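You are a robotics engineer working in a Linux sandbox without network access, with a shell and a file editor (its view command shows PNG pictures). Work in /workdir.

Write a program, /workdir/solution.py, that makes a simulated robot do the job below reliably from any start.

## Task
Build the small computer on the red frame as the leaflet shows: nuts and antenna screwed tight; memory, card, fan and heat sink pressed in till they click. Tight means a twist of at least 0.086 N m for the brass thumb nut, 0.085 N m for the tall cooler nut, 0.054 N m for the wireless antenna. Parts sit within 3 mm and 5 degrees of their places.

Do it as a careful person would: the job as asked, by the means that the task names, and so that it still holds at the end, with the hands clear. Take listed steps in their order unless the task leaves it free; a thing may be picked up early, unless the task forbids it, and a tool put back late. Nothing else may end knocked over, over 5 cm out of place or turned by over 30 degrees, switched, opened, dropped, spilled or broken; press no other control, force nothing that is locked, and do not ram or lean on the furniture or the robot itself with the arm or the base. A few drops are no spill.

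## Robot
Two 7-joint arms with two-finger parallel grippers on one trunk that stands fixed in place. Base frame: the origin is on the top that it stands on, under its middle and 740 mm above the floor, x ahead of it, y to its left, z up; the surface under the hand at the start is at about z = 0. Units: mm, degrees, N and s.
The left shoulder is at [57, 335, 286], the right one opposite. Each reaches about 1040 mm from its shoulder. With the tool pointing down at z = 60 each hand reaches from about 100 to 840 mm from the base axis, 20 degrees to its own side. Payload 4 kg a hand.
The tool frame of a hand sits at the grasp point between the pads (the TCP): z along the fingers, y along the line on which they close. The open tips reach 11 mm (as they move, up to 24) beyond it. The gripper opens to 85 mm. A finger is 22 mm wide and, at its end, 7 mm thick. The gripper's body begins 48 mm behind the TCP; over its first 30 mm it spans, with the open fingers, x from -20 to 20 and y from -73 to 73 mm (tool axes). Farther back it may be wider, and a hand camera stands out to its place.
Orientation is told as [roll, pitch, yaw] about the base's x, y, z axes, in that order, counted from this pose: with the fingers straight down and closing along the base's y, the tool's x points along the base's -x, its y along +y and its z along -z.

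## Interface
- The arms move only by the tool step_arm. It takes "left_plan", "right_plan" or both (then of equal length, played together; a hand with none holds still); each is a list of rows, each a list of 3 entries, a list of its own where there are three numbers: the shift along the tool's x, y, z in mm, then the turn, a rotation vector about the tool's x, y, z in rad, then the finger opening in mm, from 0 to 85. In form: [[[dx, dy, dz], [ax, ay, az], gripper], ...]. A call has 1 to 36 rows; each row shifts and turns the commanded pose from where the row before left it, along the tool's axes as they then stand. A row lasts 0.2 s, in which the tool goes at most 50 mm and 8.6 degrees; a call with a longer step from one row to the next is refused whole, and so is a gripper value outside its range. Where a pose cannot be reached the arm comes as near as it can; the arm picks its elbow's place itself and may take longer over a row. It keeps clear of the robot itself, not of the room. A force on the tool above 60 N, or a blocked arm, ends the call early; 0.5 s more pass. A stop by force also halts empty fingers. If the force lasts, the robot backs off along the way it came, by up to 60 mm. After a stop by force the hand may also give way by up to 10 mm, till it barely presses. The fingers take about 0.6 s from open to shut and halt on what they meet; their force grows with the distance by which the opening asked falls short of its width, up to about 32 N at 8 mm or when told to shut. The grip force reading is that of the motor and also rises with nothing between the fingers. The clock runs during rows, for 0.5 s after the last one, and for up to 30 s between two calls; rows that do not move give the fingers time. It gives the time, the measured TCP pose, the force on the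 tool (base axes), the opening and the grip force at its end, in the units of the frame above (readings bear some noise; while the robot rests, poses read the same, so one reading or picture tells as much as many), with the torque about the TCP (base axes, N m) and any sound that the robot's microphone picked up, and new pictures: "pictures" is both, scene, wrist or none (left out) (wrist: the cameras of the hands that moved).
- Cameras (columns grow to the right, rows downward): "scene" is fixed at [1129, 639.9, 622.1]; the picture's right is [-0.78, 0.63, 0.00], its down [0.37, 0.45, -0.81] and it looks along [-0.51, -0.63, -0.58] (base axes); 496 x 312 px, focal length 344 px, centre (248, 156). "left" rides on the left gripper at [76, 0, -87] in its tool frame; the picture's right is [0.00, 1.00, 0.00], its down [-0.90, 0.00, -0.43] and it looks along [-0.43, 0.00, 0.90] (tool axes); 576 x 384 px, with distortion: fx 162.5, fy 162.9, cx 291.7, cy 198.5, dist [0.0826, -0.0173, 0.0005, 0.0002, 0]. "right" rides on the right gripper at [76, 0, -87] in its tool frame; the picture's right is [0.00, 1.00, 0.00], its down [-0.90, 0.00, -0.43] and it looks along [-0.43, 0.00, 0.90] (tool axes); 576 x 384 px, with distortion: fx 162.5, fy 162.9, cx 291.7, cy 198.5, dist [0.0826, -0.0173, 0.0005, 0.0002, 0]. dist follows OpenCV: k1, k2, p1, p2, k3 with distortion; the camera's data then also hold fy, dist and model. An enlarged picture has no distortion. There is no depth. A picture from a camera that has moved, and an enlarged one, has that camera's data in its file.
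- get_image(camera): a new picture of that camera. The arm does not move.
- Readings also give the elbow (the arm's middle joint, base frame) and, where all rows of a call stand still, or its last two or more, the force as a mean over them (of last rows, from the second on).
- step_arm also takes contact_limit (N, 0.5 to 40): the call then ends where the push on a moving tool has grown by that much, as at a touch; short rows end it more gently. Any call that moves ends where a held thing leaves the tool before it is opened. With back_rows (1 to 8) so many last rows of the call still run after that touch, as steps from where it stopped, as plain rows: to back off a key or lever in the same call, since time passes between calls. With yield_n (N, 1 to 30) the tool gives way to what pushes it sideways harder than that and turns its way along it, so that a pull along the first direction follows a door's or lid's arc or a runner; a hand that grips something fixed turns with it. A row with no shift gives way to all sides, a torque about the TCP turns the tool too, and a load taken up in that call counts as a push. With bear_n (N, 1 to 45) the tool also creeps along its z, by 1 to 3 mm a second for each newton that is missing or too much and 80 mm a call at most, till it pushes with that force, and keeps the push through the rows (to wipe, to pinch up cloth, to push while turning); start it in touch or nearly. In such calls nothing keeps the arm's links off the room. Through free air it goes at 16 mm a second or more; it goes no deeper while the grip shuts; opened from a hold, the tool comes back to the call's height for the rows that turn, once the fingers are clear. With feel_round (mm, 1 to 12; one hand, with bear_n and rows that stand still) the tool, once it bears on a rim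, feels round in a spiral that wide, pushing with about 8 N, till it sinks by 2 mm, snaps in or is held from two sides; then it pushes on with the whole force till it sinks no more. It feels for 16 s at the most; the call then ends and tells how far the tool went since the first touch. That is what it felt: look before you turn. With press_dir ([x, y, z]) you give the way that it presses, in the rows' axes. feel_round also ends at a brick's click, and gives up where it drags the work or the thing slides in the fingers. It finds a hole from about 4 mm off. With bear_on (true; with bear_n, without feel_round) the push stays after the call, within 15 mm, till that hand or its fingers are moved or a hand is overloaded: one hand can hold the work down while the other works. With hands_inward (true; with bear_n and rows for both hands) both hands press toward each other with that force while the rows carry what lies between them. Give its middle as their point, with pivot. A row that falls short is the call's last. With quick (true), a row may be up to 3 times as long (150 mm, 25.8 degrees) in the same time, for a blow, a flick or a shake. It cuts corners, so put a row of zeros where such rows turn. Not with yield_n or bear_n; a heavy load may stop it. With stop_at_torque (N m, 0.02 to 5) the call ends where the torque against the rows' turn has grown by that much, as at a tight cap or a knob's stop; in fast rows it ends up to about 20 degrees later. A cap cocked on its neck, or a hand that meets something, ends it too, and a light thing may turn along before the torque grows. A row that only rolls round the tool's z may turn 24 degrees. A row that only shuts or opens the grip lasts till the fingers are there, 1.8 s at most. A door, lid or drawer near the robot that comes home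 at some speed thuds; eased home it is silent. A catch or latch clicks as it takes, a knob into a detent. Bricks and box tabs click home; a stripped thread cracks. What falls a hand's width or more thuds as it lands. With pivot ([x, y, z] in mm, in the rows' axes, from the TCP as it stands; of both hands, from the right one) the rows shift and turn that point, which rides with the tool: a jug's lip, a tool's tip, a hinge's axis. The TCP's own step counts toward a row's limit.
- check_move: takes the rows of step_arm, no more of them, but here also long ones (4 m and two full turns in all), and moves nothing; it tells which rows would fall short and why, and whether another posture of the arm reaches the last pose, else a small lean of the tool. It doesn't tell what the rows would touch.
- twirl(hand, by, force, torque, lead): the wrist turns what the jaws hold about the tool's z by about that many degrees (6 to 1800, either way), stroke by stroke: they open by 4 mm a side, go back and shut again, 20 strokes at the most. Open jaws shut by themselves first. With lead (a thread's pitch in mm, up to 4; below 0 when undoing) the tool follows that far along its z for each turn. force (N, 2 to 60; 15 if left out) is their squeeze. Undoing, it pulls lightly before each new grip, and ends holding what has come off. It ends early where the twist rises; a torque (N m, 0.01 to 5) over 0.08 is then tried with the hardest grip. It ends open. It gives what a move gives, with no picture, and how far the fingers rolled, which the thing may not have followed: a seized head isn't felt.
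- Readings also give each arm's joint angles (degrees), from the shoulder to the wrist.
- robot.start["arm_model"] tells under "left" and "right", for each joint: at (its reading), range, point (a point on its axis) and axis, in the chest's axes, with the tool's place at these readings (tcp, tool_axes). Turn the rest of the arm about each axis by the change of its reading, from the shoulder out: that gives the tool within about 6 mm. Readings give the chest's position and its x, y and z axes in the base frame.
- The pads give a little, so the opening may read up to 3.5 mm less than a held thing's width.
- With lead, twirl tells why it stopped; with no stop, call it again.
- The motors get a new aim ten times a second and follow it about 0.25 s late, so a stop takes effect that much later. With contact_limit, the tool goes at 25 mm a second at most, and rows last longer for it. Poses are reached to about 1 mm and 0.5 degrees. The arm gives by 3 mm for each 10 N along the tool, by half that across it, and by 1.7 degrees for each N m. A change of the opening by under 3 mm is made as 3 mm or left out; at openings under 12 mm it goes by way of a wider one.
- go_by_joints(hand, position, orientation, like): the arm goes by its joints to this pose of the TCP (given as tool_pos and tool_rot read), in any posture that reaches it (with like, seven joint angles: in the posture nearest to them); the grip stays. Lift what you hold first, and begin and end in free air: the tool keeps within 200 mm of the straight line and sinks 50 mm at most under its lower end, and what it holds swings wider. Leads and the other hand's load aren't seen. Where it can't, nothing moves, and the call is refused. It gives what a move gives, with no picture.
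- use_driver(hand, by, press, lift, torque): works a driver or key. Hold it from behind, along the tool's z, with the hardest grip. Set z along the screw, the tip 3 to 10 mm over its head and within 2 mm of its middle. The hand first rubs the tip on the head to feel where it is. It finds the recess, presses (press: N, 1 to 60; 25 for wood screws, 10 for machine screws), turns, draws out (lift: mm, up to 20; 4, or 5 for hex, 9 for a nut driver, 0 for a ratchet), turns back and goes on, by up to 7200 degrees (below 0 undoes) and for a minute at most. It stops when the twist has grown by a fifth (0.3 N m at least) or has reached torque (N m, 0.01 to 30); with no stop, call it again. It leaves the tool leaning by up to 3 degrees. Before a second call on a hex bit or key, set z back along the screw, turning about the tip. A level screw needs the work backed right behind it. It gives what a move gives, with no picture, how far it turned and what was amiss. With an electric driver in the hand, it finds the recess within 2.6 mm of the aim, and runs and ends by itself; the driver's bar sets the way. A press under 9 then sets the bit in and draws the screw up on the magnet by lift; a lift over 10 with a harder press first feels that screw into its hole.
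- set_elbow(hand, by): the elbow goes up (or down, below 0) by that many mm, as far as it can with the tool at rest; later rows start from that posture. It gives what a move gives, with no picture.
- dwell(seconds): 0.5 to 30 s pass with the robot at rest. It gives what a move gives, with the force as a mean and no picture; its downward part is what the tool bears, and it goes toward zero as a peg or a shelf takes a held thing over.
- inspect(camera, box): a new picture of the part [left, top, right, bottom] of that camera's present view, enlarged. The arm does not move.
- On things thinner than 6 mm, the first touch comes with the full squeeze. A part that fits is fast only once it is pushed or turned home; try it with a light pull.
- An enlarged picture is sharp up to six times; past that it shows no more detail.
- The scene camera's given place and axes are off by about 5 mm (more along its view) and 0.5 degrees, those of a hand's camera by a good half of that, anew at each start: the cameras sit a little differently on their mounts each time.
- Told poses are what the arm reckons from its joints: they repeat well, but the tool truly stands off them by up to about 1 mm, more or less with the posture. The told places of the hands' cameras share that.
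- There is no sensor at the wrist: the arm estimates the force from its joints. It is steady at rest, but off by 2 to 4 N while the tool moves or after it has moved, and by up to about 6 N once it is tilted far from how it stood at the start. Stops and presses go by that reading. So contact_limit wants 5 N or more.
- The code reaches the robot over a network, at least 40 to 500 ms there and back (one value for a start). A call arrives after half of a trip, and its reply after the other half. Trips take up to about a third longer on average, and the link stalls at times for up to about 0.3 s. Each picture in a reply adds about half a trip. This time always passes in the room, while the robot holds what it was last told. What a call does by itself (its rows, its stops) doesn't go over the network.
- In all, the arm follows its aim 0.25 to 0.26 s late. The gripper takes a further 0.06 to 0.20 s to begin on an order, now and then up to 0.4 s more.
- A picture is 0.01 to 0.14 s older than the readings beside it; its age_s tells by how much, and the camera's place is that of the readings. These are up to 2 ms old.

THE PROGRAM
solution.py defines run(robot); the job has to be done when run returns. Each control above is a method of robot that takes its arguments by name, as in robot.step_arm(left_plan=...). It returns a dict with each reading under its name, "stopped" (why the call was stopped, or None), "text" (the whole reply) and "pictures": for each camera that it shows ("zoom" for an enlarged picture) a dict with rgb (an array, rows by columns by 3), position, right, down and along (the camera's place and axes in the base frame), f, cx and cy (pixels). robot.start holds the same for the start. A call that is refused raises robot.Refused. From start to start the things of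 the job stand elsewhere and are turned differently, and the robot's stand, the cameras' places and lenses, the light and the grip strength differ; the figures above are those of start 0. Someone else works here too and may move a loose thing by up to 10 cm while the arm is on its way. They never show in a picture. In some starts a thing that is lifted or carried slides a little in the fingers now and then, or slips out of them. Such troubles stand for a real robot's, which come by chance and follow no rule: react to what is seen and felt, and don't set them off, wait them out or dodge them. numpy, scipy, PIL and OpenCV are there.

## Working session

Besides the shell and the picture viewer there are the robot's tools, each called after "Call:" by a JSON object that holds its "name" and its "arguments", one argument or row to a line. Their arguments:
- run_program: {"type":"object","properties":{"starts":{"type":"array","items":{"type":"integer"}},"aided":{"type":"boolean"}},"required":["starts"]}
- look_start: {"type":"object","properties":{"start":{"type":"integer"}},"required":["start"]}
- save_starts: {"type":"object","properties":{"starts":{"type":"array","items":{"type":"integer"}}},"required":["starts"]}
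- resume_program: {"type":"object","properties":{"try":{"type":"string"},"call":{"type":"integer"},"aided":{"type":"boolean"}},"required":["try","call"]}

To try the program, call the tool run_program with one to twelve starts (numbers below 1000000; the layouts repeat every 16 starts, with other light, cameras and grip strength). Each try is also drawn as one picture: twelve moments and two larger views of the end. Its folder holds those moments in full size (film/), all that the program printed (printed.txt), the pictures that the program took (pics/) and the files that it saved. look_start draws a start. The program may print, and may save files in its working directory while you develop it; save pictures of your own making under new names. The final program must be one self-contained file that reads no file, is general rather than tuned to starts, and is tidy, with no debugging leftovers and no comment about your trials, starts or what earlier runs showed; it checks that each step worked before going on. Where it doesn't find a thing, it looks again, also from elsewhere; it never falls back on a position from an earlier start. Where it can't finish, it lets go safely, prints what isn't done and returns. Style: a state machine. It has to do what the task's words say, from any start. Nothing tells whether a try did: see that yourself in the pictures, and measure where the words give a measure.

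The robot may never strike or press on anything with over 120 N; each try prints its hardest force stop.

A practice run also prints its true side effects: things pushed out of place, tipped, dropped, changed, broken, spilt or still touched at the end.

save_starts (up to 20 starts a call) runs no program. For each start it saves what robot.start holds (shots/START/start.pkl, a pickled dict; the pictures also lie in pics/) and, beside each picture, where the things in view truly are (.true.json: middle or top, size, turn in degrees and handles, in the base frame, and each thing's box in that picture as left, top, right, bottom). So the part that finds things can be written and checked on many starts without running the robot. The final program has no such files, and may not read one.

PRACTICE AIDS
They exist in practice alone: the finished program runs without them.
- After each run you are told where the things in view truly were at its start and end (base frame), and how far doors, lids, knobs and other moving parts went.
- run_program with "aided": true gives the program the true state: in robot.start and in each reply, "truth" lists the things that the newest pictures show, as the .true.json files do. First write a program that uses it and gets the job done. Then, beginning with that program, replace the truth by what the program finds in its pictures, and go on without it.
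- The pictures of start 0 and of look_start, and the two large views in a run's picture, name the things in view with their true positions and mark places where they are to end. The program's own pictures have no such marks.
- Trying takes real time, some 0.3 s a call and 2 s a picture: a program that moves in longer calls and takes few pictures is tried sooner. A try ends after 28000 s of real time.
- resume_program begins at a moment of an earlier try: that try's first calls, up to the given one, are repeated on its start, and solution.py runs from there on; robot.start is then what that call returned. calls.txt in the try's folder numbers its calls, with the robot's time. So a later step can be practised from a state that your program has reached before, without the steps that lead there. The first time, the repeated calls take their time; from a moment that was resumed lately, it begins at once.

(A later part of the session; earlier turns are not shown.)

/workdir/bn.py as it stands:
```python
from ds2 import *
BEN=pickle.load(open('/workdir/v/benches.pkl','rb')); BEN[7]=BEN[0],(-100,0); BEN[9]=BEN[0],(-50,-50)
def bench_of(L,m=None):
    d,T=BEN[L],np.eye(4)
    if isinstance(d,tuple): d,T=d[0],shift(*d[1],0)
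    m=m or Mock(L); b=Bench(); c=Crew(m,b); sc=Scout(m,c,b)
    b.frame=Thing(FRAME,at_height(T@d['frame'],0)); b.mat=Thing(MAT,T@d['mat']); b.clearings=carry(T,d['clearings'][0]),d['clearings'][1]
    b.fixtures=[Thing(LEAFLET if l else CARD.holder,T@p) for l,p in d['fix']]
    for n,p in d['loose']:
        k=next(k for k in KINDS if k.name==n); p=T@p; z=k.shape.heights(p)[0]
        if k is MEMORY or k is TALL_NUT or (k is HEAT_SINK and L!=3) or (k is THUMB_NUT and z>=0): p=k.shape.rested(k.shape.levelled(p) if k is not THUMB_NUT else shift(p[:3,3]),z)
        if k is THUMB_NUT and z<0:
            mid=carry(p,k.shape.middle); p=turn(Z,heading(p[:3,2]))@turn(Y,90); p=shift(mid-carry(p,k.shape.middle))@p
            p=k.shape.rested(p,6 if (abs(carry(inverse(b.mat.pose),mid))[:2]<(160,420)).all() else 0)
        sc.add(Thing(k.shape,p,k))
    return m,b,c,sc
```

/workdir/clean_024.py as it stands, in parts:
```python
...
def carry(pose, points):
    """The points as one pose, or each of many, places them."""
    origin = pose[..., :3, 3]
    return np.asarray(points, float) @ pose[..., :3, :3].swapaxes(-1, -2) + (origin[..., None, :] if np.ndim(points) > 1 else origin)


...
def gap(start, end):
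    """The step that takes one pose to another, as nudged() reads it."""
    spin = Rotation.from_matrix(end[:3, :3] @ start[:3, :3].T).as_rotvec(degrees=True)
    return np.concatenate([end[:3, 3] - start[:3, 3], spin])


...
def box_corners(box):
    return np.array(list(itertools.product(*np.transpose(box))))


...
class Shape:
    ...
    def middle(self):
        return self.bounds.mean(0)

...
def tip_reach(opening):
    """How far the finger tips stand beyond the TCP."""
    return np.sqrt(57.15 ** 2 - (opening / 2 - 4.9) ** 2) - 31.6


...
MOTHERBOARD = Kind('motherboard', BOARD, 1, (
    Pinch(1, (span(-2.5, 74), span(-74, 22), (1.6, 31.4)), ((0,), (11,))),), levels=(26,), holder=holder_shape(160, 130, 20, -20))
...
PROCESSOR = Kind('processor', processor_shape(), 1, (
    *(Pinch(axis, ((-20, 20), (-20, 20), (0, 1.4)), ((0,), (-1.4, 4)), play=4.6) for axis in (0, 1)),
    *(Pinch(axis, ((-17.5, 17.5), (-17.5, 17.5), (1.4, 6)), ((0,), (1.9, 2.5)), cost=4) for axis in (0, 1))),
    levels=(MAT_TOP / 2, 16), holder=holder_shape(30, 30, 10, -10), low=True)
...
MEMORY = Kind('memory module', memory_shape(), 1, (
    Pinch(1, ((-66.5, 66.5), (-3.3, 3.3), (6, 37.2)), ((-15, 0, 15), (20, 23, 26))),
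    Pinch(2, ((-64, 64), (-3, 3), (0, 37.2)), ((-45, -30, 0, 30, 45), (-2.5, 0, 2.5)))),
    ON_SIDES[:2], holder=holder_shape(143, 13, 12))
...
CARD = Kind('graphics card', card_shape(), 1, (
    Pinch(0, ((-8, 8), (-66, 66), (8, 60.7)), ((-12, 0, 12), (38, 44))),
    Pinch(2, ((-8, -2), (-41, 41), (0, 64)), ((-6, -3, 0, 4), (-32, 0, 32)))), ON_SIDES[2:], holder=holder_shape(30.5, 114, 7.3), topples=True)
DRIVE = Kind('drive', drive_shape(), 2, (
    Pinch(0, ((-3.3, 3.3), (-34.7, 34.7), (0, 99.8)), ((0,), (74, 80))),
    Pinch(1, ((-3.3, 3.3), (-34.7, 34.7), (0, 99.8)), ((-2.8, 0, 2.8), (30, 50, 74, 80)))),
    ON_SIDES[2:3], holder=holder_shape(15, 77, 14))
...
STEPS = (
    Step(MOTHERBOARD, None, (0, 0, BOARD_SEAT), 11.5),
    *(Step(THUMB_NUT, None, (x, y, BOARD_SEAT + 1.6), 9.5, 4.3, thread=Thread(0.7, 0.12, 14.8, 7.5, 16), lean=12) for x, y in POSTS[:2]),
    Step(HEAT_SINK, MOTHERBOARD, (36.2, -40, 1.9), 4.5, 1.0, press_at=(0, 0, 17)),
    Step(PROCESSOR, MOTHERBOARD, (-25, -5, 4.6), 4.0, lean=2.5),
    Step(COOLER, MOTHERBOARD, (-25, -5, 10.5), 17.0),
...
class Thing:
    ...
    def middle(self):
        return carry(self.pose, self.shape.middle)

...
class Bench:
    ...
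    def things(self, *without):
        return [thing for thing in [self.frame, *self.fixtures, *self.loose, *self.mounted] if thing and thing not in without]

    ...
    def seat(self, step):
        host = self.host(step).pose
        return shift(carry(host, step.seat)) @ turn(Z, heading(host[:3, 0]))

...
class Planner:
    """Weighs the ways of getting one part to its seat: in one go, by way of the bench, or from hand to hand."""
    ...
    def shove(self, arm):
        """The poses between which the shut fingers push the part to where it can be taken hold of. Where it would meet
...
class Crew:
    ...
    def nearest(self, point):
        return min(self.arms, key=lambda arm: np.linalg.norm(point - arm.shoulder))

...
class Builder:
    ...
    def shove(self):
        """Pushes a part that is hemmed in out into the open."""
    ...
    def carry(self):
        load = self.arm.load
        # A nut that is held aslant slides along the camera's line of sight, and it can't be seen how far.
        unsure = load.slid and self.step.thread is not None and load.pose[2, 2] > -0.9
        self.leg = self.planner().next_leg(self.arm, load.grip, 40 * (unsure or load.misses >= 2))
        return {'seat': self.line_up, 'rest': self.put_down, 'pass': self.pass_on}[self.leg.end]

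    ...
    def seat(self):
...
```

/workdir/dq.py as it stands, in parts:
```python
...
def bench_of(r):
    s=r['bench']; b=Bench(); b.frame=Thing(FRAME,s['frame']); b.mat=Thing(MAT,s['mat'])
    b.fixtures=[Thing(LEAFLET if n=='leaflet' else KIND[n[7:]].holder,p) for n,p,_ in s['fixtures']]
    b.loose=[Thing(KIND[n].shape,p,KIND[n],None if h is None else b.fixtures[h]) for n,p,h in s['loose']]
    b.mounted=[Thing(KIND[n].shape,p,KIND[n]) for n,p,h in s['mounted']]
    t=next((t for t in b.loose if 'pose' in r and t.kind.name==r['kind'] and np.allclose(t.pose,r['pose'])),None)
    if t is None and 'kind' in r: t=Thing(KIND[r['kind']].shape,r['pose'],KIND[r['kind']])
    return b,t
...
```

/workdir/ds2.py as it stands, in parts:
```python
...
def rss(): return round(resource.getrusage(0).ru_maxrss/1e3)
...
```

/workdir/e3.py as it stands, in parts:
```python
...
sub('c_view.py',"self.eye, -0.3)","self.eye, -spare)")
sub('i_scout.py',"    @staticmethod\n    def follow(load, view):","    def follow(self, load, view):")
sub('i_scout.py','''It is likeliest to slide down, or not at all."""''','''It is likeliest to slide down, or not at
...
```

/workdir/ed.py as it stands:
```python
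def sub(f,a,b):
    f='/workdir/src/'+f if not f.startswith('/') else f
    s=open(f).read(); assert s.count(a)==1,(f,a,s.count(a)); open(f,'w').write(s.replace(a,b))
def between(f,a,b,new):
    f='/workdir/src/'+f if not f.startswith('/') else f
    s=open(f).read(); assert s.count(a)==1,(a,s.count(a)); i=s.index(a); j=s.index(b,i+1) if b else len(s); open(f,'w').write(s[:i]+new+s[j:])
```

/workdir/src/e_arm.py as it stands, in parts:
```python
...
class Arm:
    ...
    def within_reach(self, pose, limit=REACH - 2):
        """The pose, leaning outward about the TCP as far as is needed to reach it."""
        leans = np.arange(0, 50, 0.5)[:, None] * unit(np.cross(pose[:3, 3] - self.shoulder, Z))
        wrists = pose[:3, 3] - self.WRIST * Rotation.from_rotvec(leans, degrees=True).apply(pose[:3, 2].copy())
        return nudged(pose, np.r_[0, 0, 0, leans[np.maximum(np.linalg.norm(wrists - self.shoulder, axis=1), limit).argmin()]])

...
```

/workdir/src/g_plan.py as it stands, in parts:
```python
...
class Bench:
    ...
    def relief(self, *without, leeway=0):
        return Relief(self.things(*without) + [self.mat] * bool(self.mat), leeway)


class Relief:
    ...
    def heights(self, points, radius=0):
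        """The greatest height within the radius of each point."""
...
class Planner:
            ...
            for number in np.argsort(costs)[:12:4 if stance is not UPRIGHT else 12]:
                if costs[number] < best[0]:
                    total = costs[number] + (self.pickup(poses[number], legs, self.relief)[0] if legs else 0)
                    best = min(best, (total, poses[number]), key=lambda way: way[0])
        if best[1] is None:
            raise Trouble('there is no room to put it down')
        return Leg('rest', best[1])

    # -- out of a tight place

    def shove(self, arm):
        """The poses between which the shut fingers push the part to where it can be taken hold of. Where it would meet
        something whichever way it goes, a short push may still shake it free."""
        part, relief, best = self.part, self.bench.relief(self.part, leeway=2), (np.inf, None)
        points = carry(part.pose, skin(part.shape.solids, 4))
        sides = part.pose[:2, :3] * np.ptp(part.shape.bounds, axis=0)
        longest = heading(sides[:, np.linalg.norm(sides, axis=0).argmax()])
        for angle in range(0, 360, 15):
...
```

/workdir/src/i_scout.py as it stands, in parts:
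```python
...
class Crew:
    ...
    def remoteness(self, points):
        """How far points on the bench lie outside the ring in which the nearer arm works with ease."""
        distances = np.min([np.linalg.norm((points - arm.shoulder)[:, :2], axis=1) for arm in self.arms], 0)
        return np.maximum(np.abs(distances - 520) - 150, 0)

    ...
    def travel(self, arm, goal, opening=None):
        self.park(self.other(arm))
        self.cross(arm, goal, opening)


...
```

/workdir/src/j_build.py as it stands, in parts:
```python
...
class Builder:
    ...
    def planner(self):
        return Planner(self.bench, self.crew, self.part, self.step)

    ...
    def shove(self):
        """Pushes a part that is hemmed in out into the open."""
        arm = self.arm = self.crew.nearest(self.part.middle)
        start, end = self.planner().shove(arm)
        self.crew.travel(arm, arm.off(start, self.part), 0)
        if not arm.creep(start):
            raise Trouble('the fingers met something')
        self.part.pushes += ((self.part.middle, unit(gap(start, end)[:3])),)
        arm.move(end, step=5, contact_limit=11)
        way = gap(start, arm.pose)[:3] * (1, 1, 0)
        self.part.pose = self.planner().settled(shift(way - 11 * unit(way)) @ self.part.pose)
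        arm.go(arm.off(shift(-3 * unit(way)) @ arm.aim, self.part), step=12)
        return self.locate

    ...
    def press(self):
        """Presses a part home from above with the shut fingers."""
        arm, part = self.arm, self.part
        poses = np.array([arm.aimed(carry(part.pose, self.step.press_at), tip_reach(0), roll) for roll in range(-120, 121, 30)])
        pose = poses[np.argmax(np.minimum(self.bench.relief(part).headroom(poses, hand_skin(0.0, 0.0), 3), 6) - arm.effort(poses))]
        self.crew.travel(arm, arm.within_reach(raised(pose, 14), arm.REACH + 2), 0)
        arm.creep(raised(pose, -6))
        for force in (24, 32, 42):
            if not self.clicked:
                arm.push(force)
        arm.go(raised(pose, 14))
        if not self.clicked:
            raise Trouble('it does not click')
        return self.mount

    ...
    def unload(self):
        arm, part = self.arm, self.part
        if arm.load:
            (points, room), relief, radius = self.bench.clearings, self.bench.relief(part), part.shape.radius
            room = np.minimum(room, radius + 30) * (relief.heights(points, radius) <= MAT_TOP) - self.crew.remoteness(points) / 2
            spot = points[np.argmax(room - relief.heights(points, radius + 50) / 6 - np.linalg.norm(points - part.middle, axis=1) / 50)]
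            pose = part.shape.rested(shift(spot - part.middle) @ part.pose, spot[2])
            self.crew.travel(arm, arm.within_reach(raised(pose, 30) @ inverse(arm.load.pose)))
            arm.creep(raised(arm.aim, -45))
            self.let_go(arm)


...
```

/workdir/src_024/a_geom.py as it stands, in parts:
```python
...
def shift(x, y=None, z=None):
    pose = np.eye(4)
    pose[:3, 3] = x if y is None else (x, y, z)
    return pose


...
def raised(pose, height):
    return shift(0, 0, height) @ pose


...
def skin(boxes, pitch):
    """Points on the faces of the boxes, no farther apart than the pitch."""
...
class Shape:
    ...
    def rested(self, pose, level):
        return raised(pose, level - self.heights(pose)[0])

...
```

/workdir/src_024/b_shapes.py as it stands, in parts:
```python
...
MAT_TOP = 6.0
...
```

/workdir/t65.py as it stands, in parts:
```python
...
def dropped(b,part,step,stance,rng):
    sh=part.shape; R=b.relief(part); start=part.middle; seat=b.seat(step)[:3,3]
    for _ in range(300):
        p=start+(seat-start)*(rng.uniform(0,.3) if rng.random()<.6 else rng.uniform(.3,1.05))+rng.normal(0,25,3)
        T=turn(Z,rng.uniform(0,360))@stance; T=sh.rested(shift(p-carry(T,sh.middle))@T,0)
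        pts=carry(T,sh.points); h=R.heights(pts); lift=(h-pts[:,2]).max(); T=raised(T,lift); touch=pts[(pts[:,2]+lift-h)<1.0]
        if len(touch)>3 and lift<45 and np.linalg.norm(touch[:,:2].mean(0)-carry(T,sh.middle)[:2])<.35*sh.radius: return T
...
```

```bash
cd /workdir && export OMP_NUM_THREADS=1 && cat > t95.py <<'E'
import sys,importlib.util
if sys.argv[1]=='old':
    sp=importlib.util.spec_from_file_location('solution','/workdir/clean_024.py'); mod=importlib.util.module_from_spec(sp); sys.modules['solution']=mod; sp.loader.exec_module(mod)
from t65 import *
cases=[]
for seed,L in ((3,12),(2,0)):
    rng=np.random.default_rng(seed); m,b,c,sc=bench_of(L)
    for step in STEPS[:8]:
        part=next(t for t in b.loose if t.kind is step.kind); home=part.pose; k=step.kind
        for i,stance in enumerate(k.stances):
            if k is MOTHERBOARD and i>0: continue
            if k in (MEMORY,DRIVE,CARD,PROCESSOR) and np.ptp(carry(stance,box_corners(k.shape.bounds))[:,2])>20: continue
            part.pose=home; T=dropped(b,part,step,stance,rng)
            if T is None: continue
            part.pose=T
            if any(np.linalg.norm(part.middle-p)<3 for p in ((363,327,14),(773,261,13),(573,96,24),(531,168,27))):
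                print(L,k.name,i,part.middle.round(),'near',[(t.kind.name if t.kind else 'fix',t.middle.round().tolist()) for t in b.things(part) if np.linalg.norm((carry(t.pose,t.shape.points)-part.middle)[:,:2],axis=1).min()<40])
                try: s,e=Planner(b,c,part,step).shove(c.nearest(part.middle)); print('   ',carry(s,tip_reach(0)*Z).round(),gap(s,e)[:3].round())
                except Trouble as x: print('   ',x)
        b.loose.remove(part); part.pose=b.seat(step); b.mounted.append(part)
E
python3 t95.py old > v/o.txt & python3 t95.py new; wait; echo OLD; cat v/o.txt; cat v/mc1.txt
```

```text
OLD
0 brass thumb nut 2 [773. 261.  13.] foot 6  it cannot be pushed into the open
0 tall cooler nut 1 [573.  96.  24.] foot 6 moved there is no room to put it down
0 tall cooler nut 2 [531. 168.  27.] foot 20  it cannot be pushed into the open
motherboard0 1/1 0s; nut0 2/2 7s; nut1 2/2 14s; nut2 1/2 11s; sink0 1/1 1s; sink1 1/1 5s; sink2 1/1 4s; sink3 1/1 2s; processor0 1/1 0s; processor1 1/1 0s; cooler0 1/1 1s; cooler1 1/1 2s; cooler2 1/1 2s; cooler3 1/1 0s; nut0 2/2 5s; nut1 1/2 10s; nut2 1/2 6s; fan0 1/1 1s; fan1 1/1 2s; fan2 1/1 2s; module1 2/2 2s; module2 2/2 1s; card2 1/1 1s; card3 1/1 1s; drive1 2/2 1s; supply0 1/1 1s; supply1 1/1 2s; supply2 1/1 1s; supply3 1/1 2sTraceback (most recent call last):
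  File "/workdir/t95.py", line 17, in <module>
    print(L,k.name,i,part.middle.round(),'near',[(t.kind.name if t.kind else 'fix',t.middle.round().tolist()) for t in b.things(part) if np.linalg.norm((carry(t.pose,t.shape.points)-part.middle)[:,:2],axis=1).min()<40])
                                                                                                                                         ~~~~~~~~~~~~~~~~~~~~~~~~~~~~~~~~~~~~~~~~~~~~~~~~~~~~~~~~~~~~~~~~~~~~~~~~~~~^^
    return umr_minimum(a, axis, None, out, keepdims, initial, where)
ValueError: zero-size array to reduction operation minimum which has no identity
Traceback (most recent call last):
  File "/workdir/t95.py", line 17, in <module>
    print(L,k.name,i,part.middle.round(),'near',[(t.kind.name if t.kind else 'fix',t.middle.round().tolist()) for t in b.things(part) if np.linalg.norm((carry(t.pose,t.shape.points)-part.middle)[:,:2],axis=1).min()<40])
                                                                                                                                         ~~~~~~~~~~~~~~~~~~~~~~~~~~~~~~~~~~~~~~~~~~~~~~~~~~~~~~~~~~~~~~~~~~~~~~~~~~~^^
ValueError: zero-size array to reduction operation minimum which has no identity
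```

```bash
cd /workdir && export OMP_NUM_THREADS=1 && sed -i 's/axis=1).min()<40/axis=1).min(initial=99)<40/' t95.py && python3 - <<'E'
from ed import *
between('j_build.py','''            (points, room), relief, radius = self.bench.clearings''','''            self.crew.travel(arm, arm.within_reach(raised(pose, 30)''','''            pose = self.planner().dumping()
''')
sub('j_build.py',"        arm, part = self.arm, self.part\n        if arm.load:\n            pose","        arm = self.arm\n        if arm.load:\n            pose")
sub('g_plan.py','''    # -- out of a tight place
''','''    def dumping(self):
        """The pose in which the part, turned as it is, is let go on the bench: with room to topple, and in easy reach."""
        part, (points, room) = self.part, self.bench.clearings
        outline = carry(part.pose, skin([part.shape.bounds], 15)) - part.middle
        cover = [np.clip(self.relief.heights(points[:, None] + outline, margin) - MAT_TOP, 0, 20).mean(1) for margin in (10, 40)]
        costs = (40 * cover[0] + 8 * cover[1] + self.relief.heights(points, part.shape.radius + 50) / 6 + 2 * self.crew.remoteness(points)
                 + np.linalg.norm(points - part.middle, axis=1) / 50 - np.minimum(room, part.shape.radius + 30))
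        spot = points[costs.argmin()]
        return part.shape.rested(shift(spot - part.middle) @ part.pose, spot[2])

    # -- out of a tight place
''')
sub('i_scout.py',"np.abs(distances - 520) - 150","np.abs(distances - 515) - 175")
E
./build.sh; cat > t94.py <<'E'
from bn import *
for L in (0,4,10,12,1):
    m,b,c,sc=bench_of(L); out=[]
    for step in STEPS:
        part=next(t for t in b.loose if t.kind is step.kind); part.pose=raised(b.seat(step),40); t0=time.process_time()
        P=Planner(b,c,part,step); T=P.dumping(); pts=carry(T,skin([part.shape.bounds],5))
        out.append('%s %d,%d h%d/%d'%(step.kind.name.split()[-1],*carry(T,part.shape.middle)[:2],P.relief.heights(pts).max(),P.relief.heights(pts,25).max()))
        b.loose.remove(part); part.pose=b.seat(step); b.mounted.append(part)
    print(L,'; '.join(out),rss())
E
python3 t95.py old > v/o.txt & python3 t94.py; python3 t95.py new; wait; echo OLD; cat v/o.txt
```

```text
0 motherboard 417,328 h0/16; nut 429,-367 h0/0; nut 441,184 h0/0; sink 429,-379 h0/0; processor 417,268 h0/0; cooler 417,328 h0/0; nut 417,196 h0/0; nut 417,196 h0/0; fan 417,292 h0/0; module 417,328 h0/5; module 417,328 h0/5; antenna 417,280 h0/0; card 609,280 h5/5; drive 417,328 h0/0; drive 621,292 h5/5; supply 417,328 h0/0 135
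4 motherboard 388,389 h105/105; nut 365,-18 h0/0; nut 365,-18 h0/0; sink 520,281 h6/6; processor 508,293 h6/6; cooler 389,-402 h6/6; nut 485,-210 h6/6; nut 485,-210 h6/6; fan 473,-234 h6/6; module 425,-330 h6/6; module 425,-330 h6/6; antenna 485,-222 h6/6; card 508,269 h6/6; drive 508,269 h6/6; drive 508,269 h6/6; supply 556,365 h6/6 135
10 motherboard 341,-466 h8/32; nut 353,85 h0/0; nut 353,85 h0/0; sink 353,97 h0/0; processor 353,109 h0/0; cooler 377,-454 h6/6; nut 353,85 h0/0; nut 353,85 h0/0; fan 365,25 h0/6; module 377,-454 h6/6; module 377,-454 h6/6; antenna 353,85 h0/0; card 353,85 h0/0; drive 557,265 h6/6; drive 557,265 h6/6; supply 557,265 h6/6 135
12 motherboard 493,379 h64/105; nut 433,-172 h6/6; nut 481,355 h6/6; sink 433,-172 h6/6; processor 469,343 h6/6; cooler 457,-364 h6/6; nut 433,-172 h6/6; nut 433,-172 h6/6; fan 481,343 h6/6; module 385,-232 h6/6; module 385,-232 h6/6; antenna 481,343 h6/6; card 493,391 h6/6; drive 481,355 h6/6; drive 481,355 h6/6; supply 493,355 h6/6 135
1 motherboard 365,366 h16/22; nut 402,102 h0/0; nut 390,174 h0/0; sink 402,138 h0/0; processor 390,234 h0/0; cooler 390,270 h0/6; nut 402,162 h0/0; nut 402,138 h0/0; fan 390,258 h0/0; module 677,343 h6/6; module 677,343 h6/6; antenna 390,246 h0/0; card 378,222 h0/0; drive 378,222 h0/0; drive 557,319 h6/6; supply 593,355 h6/6 139
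12 brass thumb nut 1 [363. 327.  14.] near [('fix', [386.0, 257.0, 13.0]), ('fix', [387.0, 357.0, 13.0]), ('drive', [387.0, 357.0, 56.0])]
    it cannot be pushed into the open
0 brass thumb nut 2 [773. 261.  13.] near [('fix', [738.0, 223.0, 12.0]), ('power supply', [750.0, 300.0, 26.0]), ('memory module', [738.0, 223.0, 25.0])]
    it cannot be pushed into the open
0 tall cooler nut 1 [573.  96.  24.] near [('fix', [685.0, -15.0, 20.0])]
    [590.  75.  23.] [-19.  23.   0.]
0 tall cooler nut 2 [531. 168.  27.] near [('fix', [540.0, 200.0, 13.0]), ('drive', [540.0, 200.0, 56.0])]
    it cannot be pushed into the open
OLD
12 brass thumb nut 1 [363. 327.  14.] near [('fix', [386.0, 257.0, 13.0]), ('fix', [387.0, 357.0, 13.0]), ('drive', [387.0, 357.0, 56.0])]
    it cannot be pushed into the open
0 brass thumb nut 2 [773. 261.  13.] near [('fix', [738.0, 223.0, 12.0]), ('power supply', [750.0, 300.0, 26.0]), ('memory module', [738.0, 223.0, 25.0])]
    it cannot be pushed into the open
0 tall cooler nut 1 [573.  96.  24.] near [('fix', [685.0, -15.0, 20.0])]
    [590.  75.  23.] [-19.  23.   0.]
0 tall cooler nut 2 [531. 168.  27.] near [('fix', [540.0, 200.0, 13.0]), ('drive', [540.0, 200.0, 56.0])]
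    it cannot be pushed into the open
```

```bash
cd /workdir && export OMP_NUM_THREADS=1 && python3 - <<'E'
from ed import *
between('g_plan.py','''    def dumping(self):''','''    # -- out of a tight place''','''    def dumping(self):
        """The pose in which the part, turned as it is, is let go on the bench: with room to topple, and in easy reach."""
        part, (points, room) = self.part, self.bench.clearings
        outline = points[:, None] + carry(part.pose, skin([part.shape.bounds], 15)) - part.middle
        under, beside = (self.relief.heights(outline, margin) for margin in (10, 40))
        clutter = 20 * np.maximum(under.max(1), MAT_TOP) + 8 * np.clip(beside, MAT_TOP, 25).mean(1)
        crowding = self.relief.heights(points, part.shape.radius + 50) / 6 - np.minimum(room, part.shape.radius + 30)
        best = np.argmin(clutter + crowding + 2 * self.crew.remoteness(points) + np.linalg.norm(points - part.middle, axis=1) / 50)
        return part.shape.rested(shift(points[best] - part.middle) @ part.pose, under[best].max())

''')
E
./build.sh; python3 t94.py; timeout 200 python3 t16.py 7 | tail -3; python3 -m pyflakes solution.py 2>/dev/null; awk 'length>150' solution.py | wc -l
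```

```text
0 motherboard 417,328 h0/16; nut 429,-367 h0/0; nut 441,184 h0/0; sink 429,-379 h0/0; processor 417,268 h0/0; cooler 417,328 h0/0; nut 417,196 h0/0; nut 417,196 h0/0; fan 417,292 h0/0; module 417,328 h0/5; module 417,328 h0/5; antenna 417,280 h0/0; card 609,280 h5/5; drive 417,328 h0/0; drive 621,292 h5/5; supply 417,328 h0/0 137
4 motherboard 328,329 h6/105; nut 365,-18 h0/0; nut 532,293 h6/6; sink 520,281 h6/6; processor 508,293 h6/6; cooler 389,-402 h6/6; nut 485,-210 h6/6; nut 485,-210 h6/6; fan 473,-234 h6/6; module 425,-330 h6/6; module 425,-330 h6/6; antenna 485,-222 h6/6; card 508,269 h6/6; drive 508,269 h6/6; drive 508,269 h6/6; supply 556,365 h6/6 137
10 motherboard 317,-466 h0/8; nut 353,85 h0/0; nut 353,85 h0/0; sink 353,97 h0/0; processor 353,109 h0/0; cooler 533,253 h6/6; nut 353,85 h0/0; nut 353,85 h0/0; fan 533,253 h6/6; module 437,-334 h6/6; module 437,-334 h6/6; antenna 353,85 h0/0; card 569,289 h6/6; drive 557,265 h6/6; drive 557,265 h6/6; supply 557,265 h6/6 138
12 motherboard 397,-196 h22/38; nut 433,-172 h6/6; nut 481,355 h6/6; sink 433,-172 h6/6; processor 469,343 h6/6; cooler 457,-364 h6/6; nut 433,-172 h6/6; nut 433,-172 h6/6; fan 481,343 h6/6; module 385,-232 h6/6; module 385,-232 h6/6; antenna 481,343 h6/6; card 493,391 h6/6; drive 481,355 h6/6; drive 481,355 h6/6; supply 493,355 h6/6 138
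1 motherboard 368,-341 h0/241; nut 402,102 h0/0; nut 390,174 h0/0; sink 402,138 h0/0; processor 390,234 h0/0; cooler 390,270 h0/6; nut 402,162 h0/0; nut 402,138 h0/0; fan 390,258 h0/0; module 677,343 h6/6; module 677,343 h6/6; antenna 390,246 h0/0; card 378,222 h0/0; drive 378,222 h0/0; drive 557,319 h6/6; supply 593,355 h6/6 142
  cpu grip off by [ 0.   0.   1.3 -0.  -0.  -0. ] [40.] left 0
The computer is built.
7 t 1108 calls 417 pics 139 cpu 46 rss 165
2
```

```bash
cd /workdir && awk 'length>150 {print FILENAME": "FNR": "length": "$0}' src/*.py; cp -r src src_025; cp solution.py clean_025.py; df -h /workdir | tail -1; free -m | head -2
```

```text
src/i_scout.py: 45: 153:         relief, groups = self.bench.relief(*(hand.load.part for hand in self.arms if hand.load)), self.outline(arm, arm.opening if arm.load else opening)
src/i_scout.py: 208: 151:         tops = [thing.corners for thing in self.bench.things() if thing.kind in (SUPPLY, COOLER, FAN) and kind.shape.radius < 1.3 * thing.shape.radius]
/dev/vda        252G  7.6G   74G  10% /
               total        used        free      shared  buff/cache   available
Mem:            3984         395        3424          13         426        3589
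```

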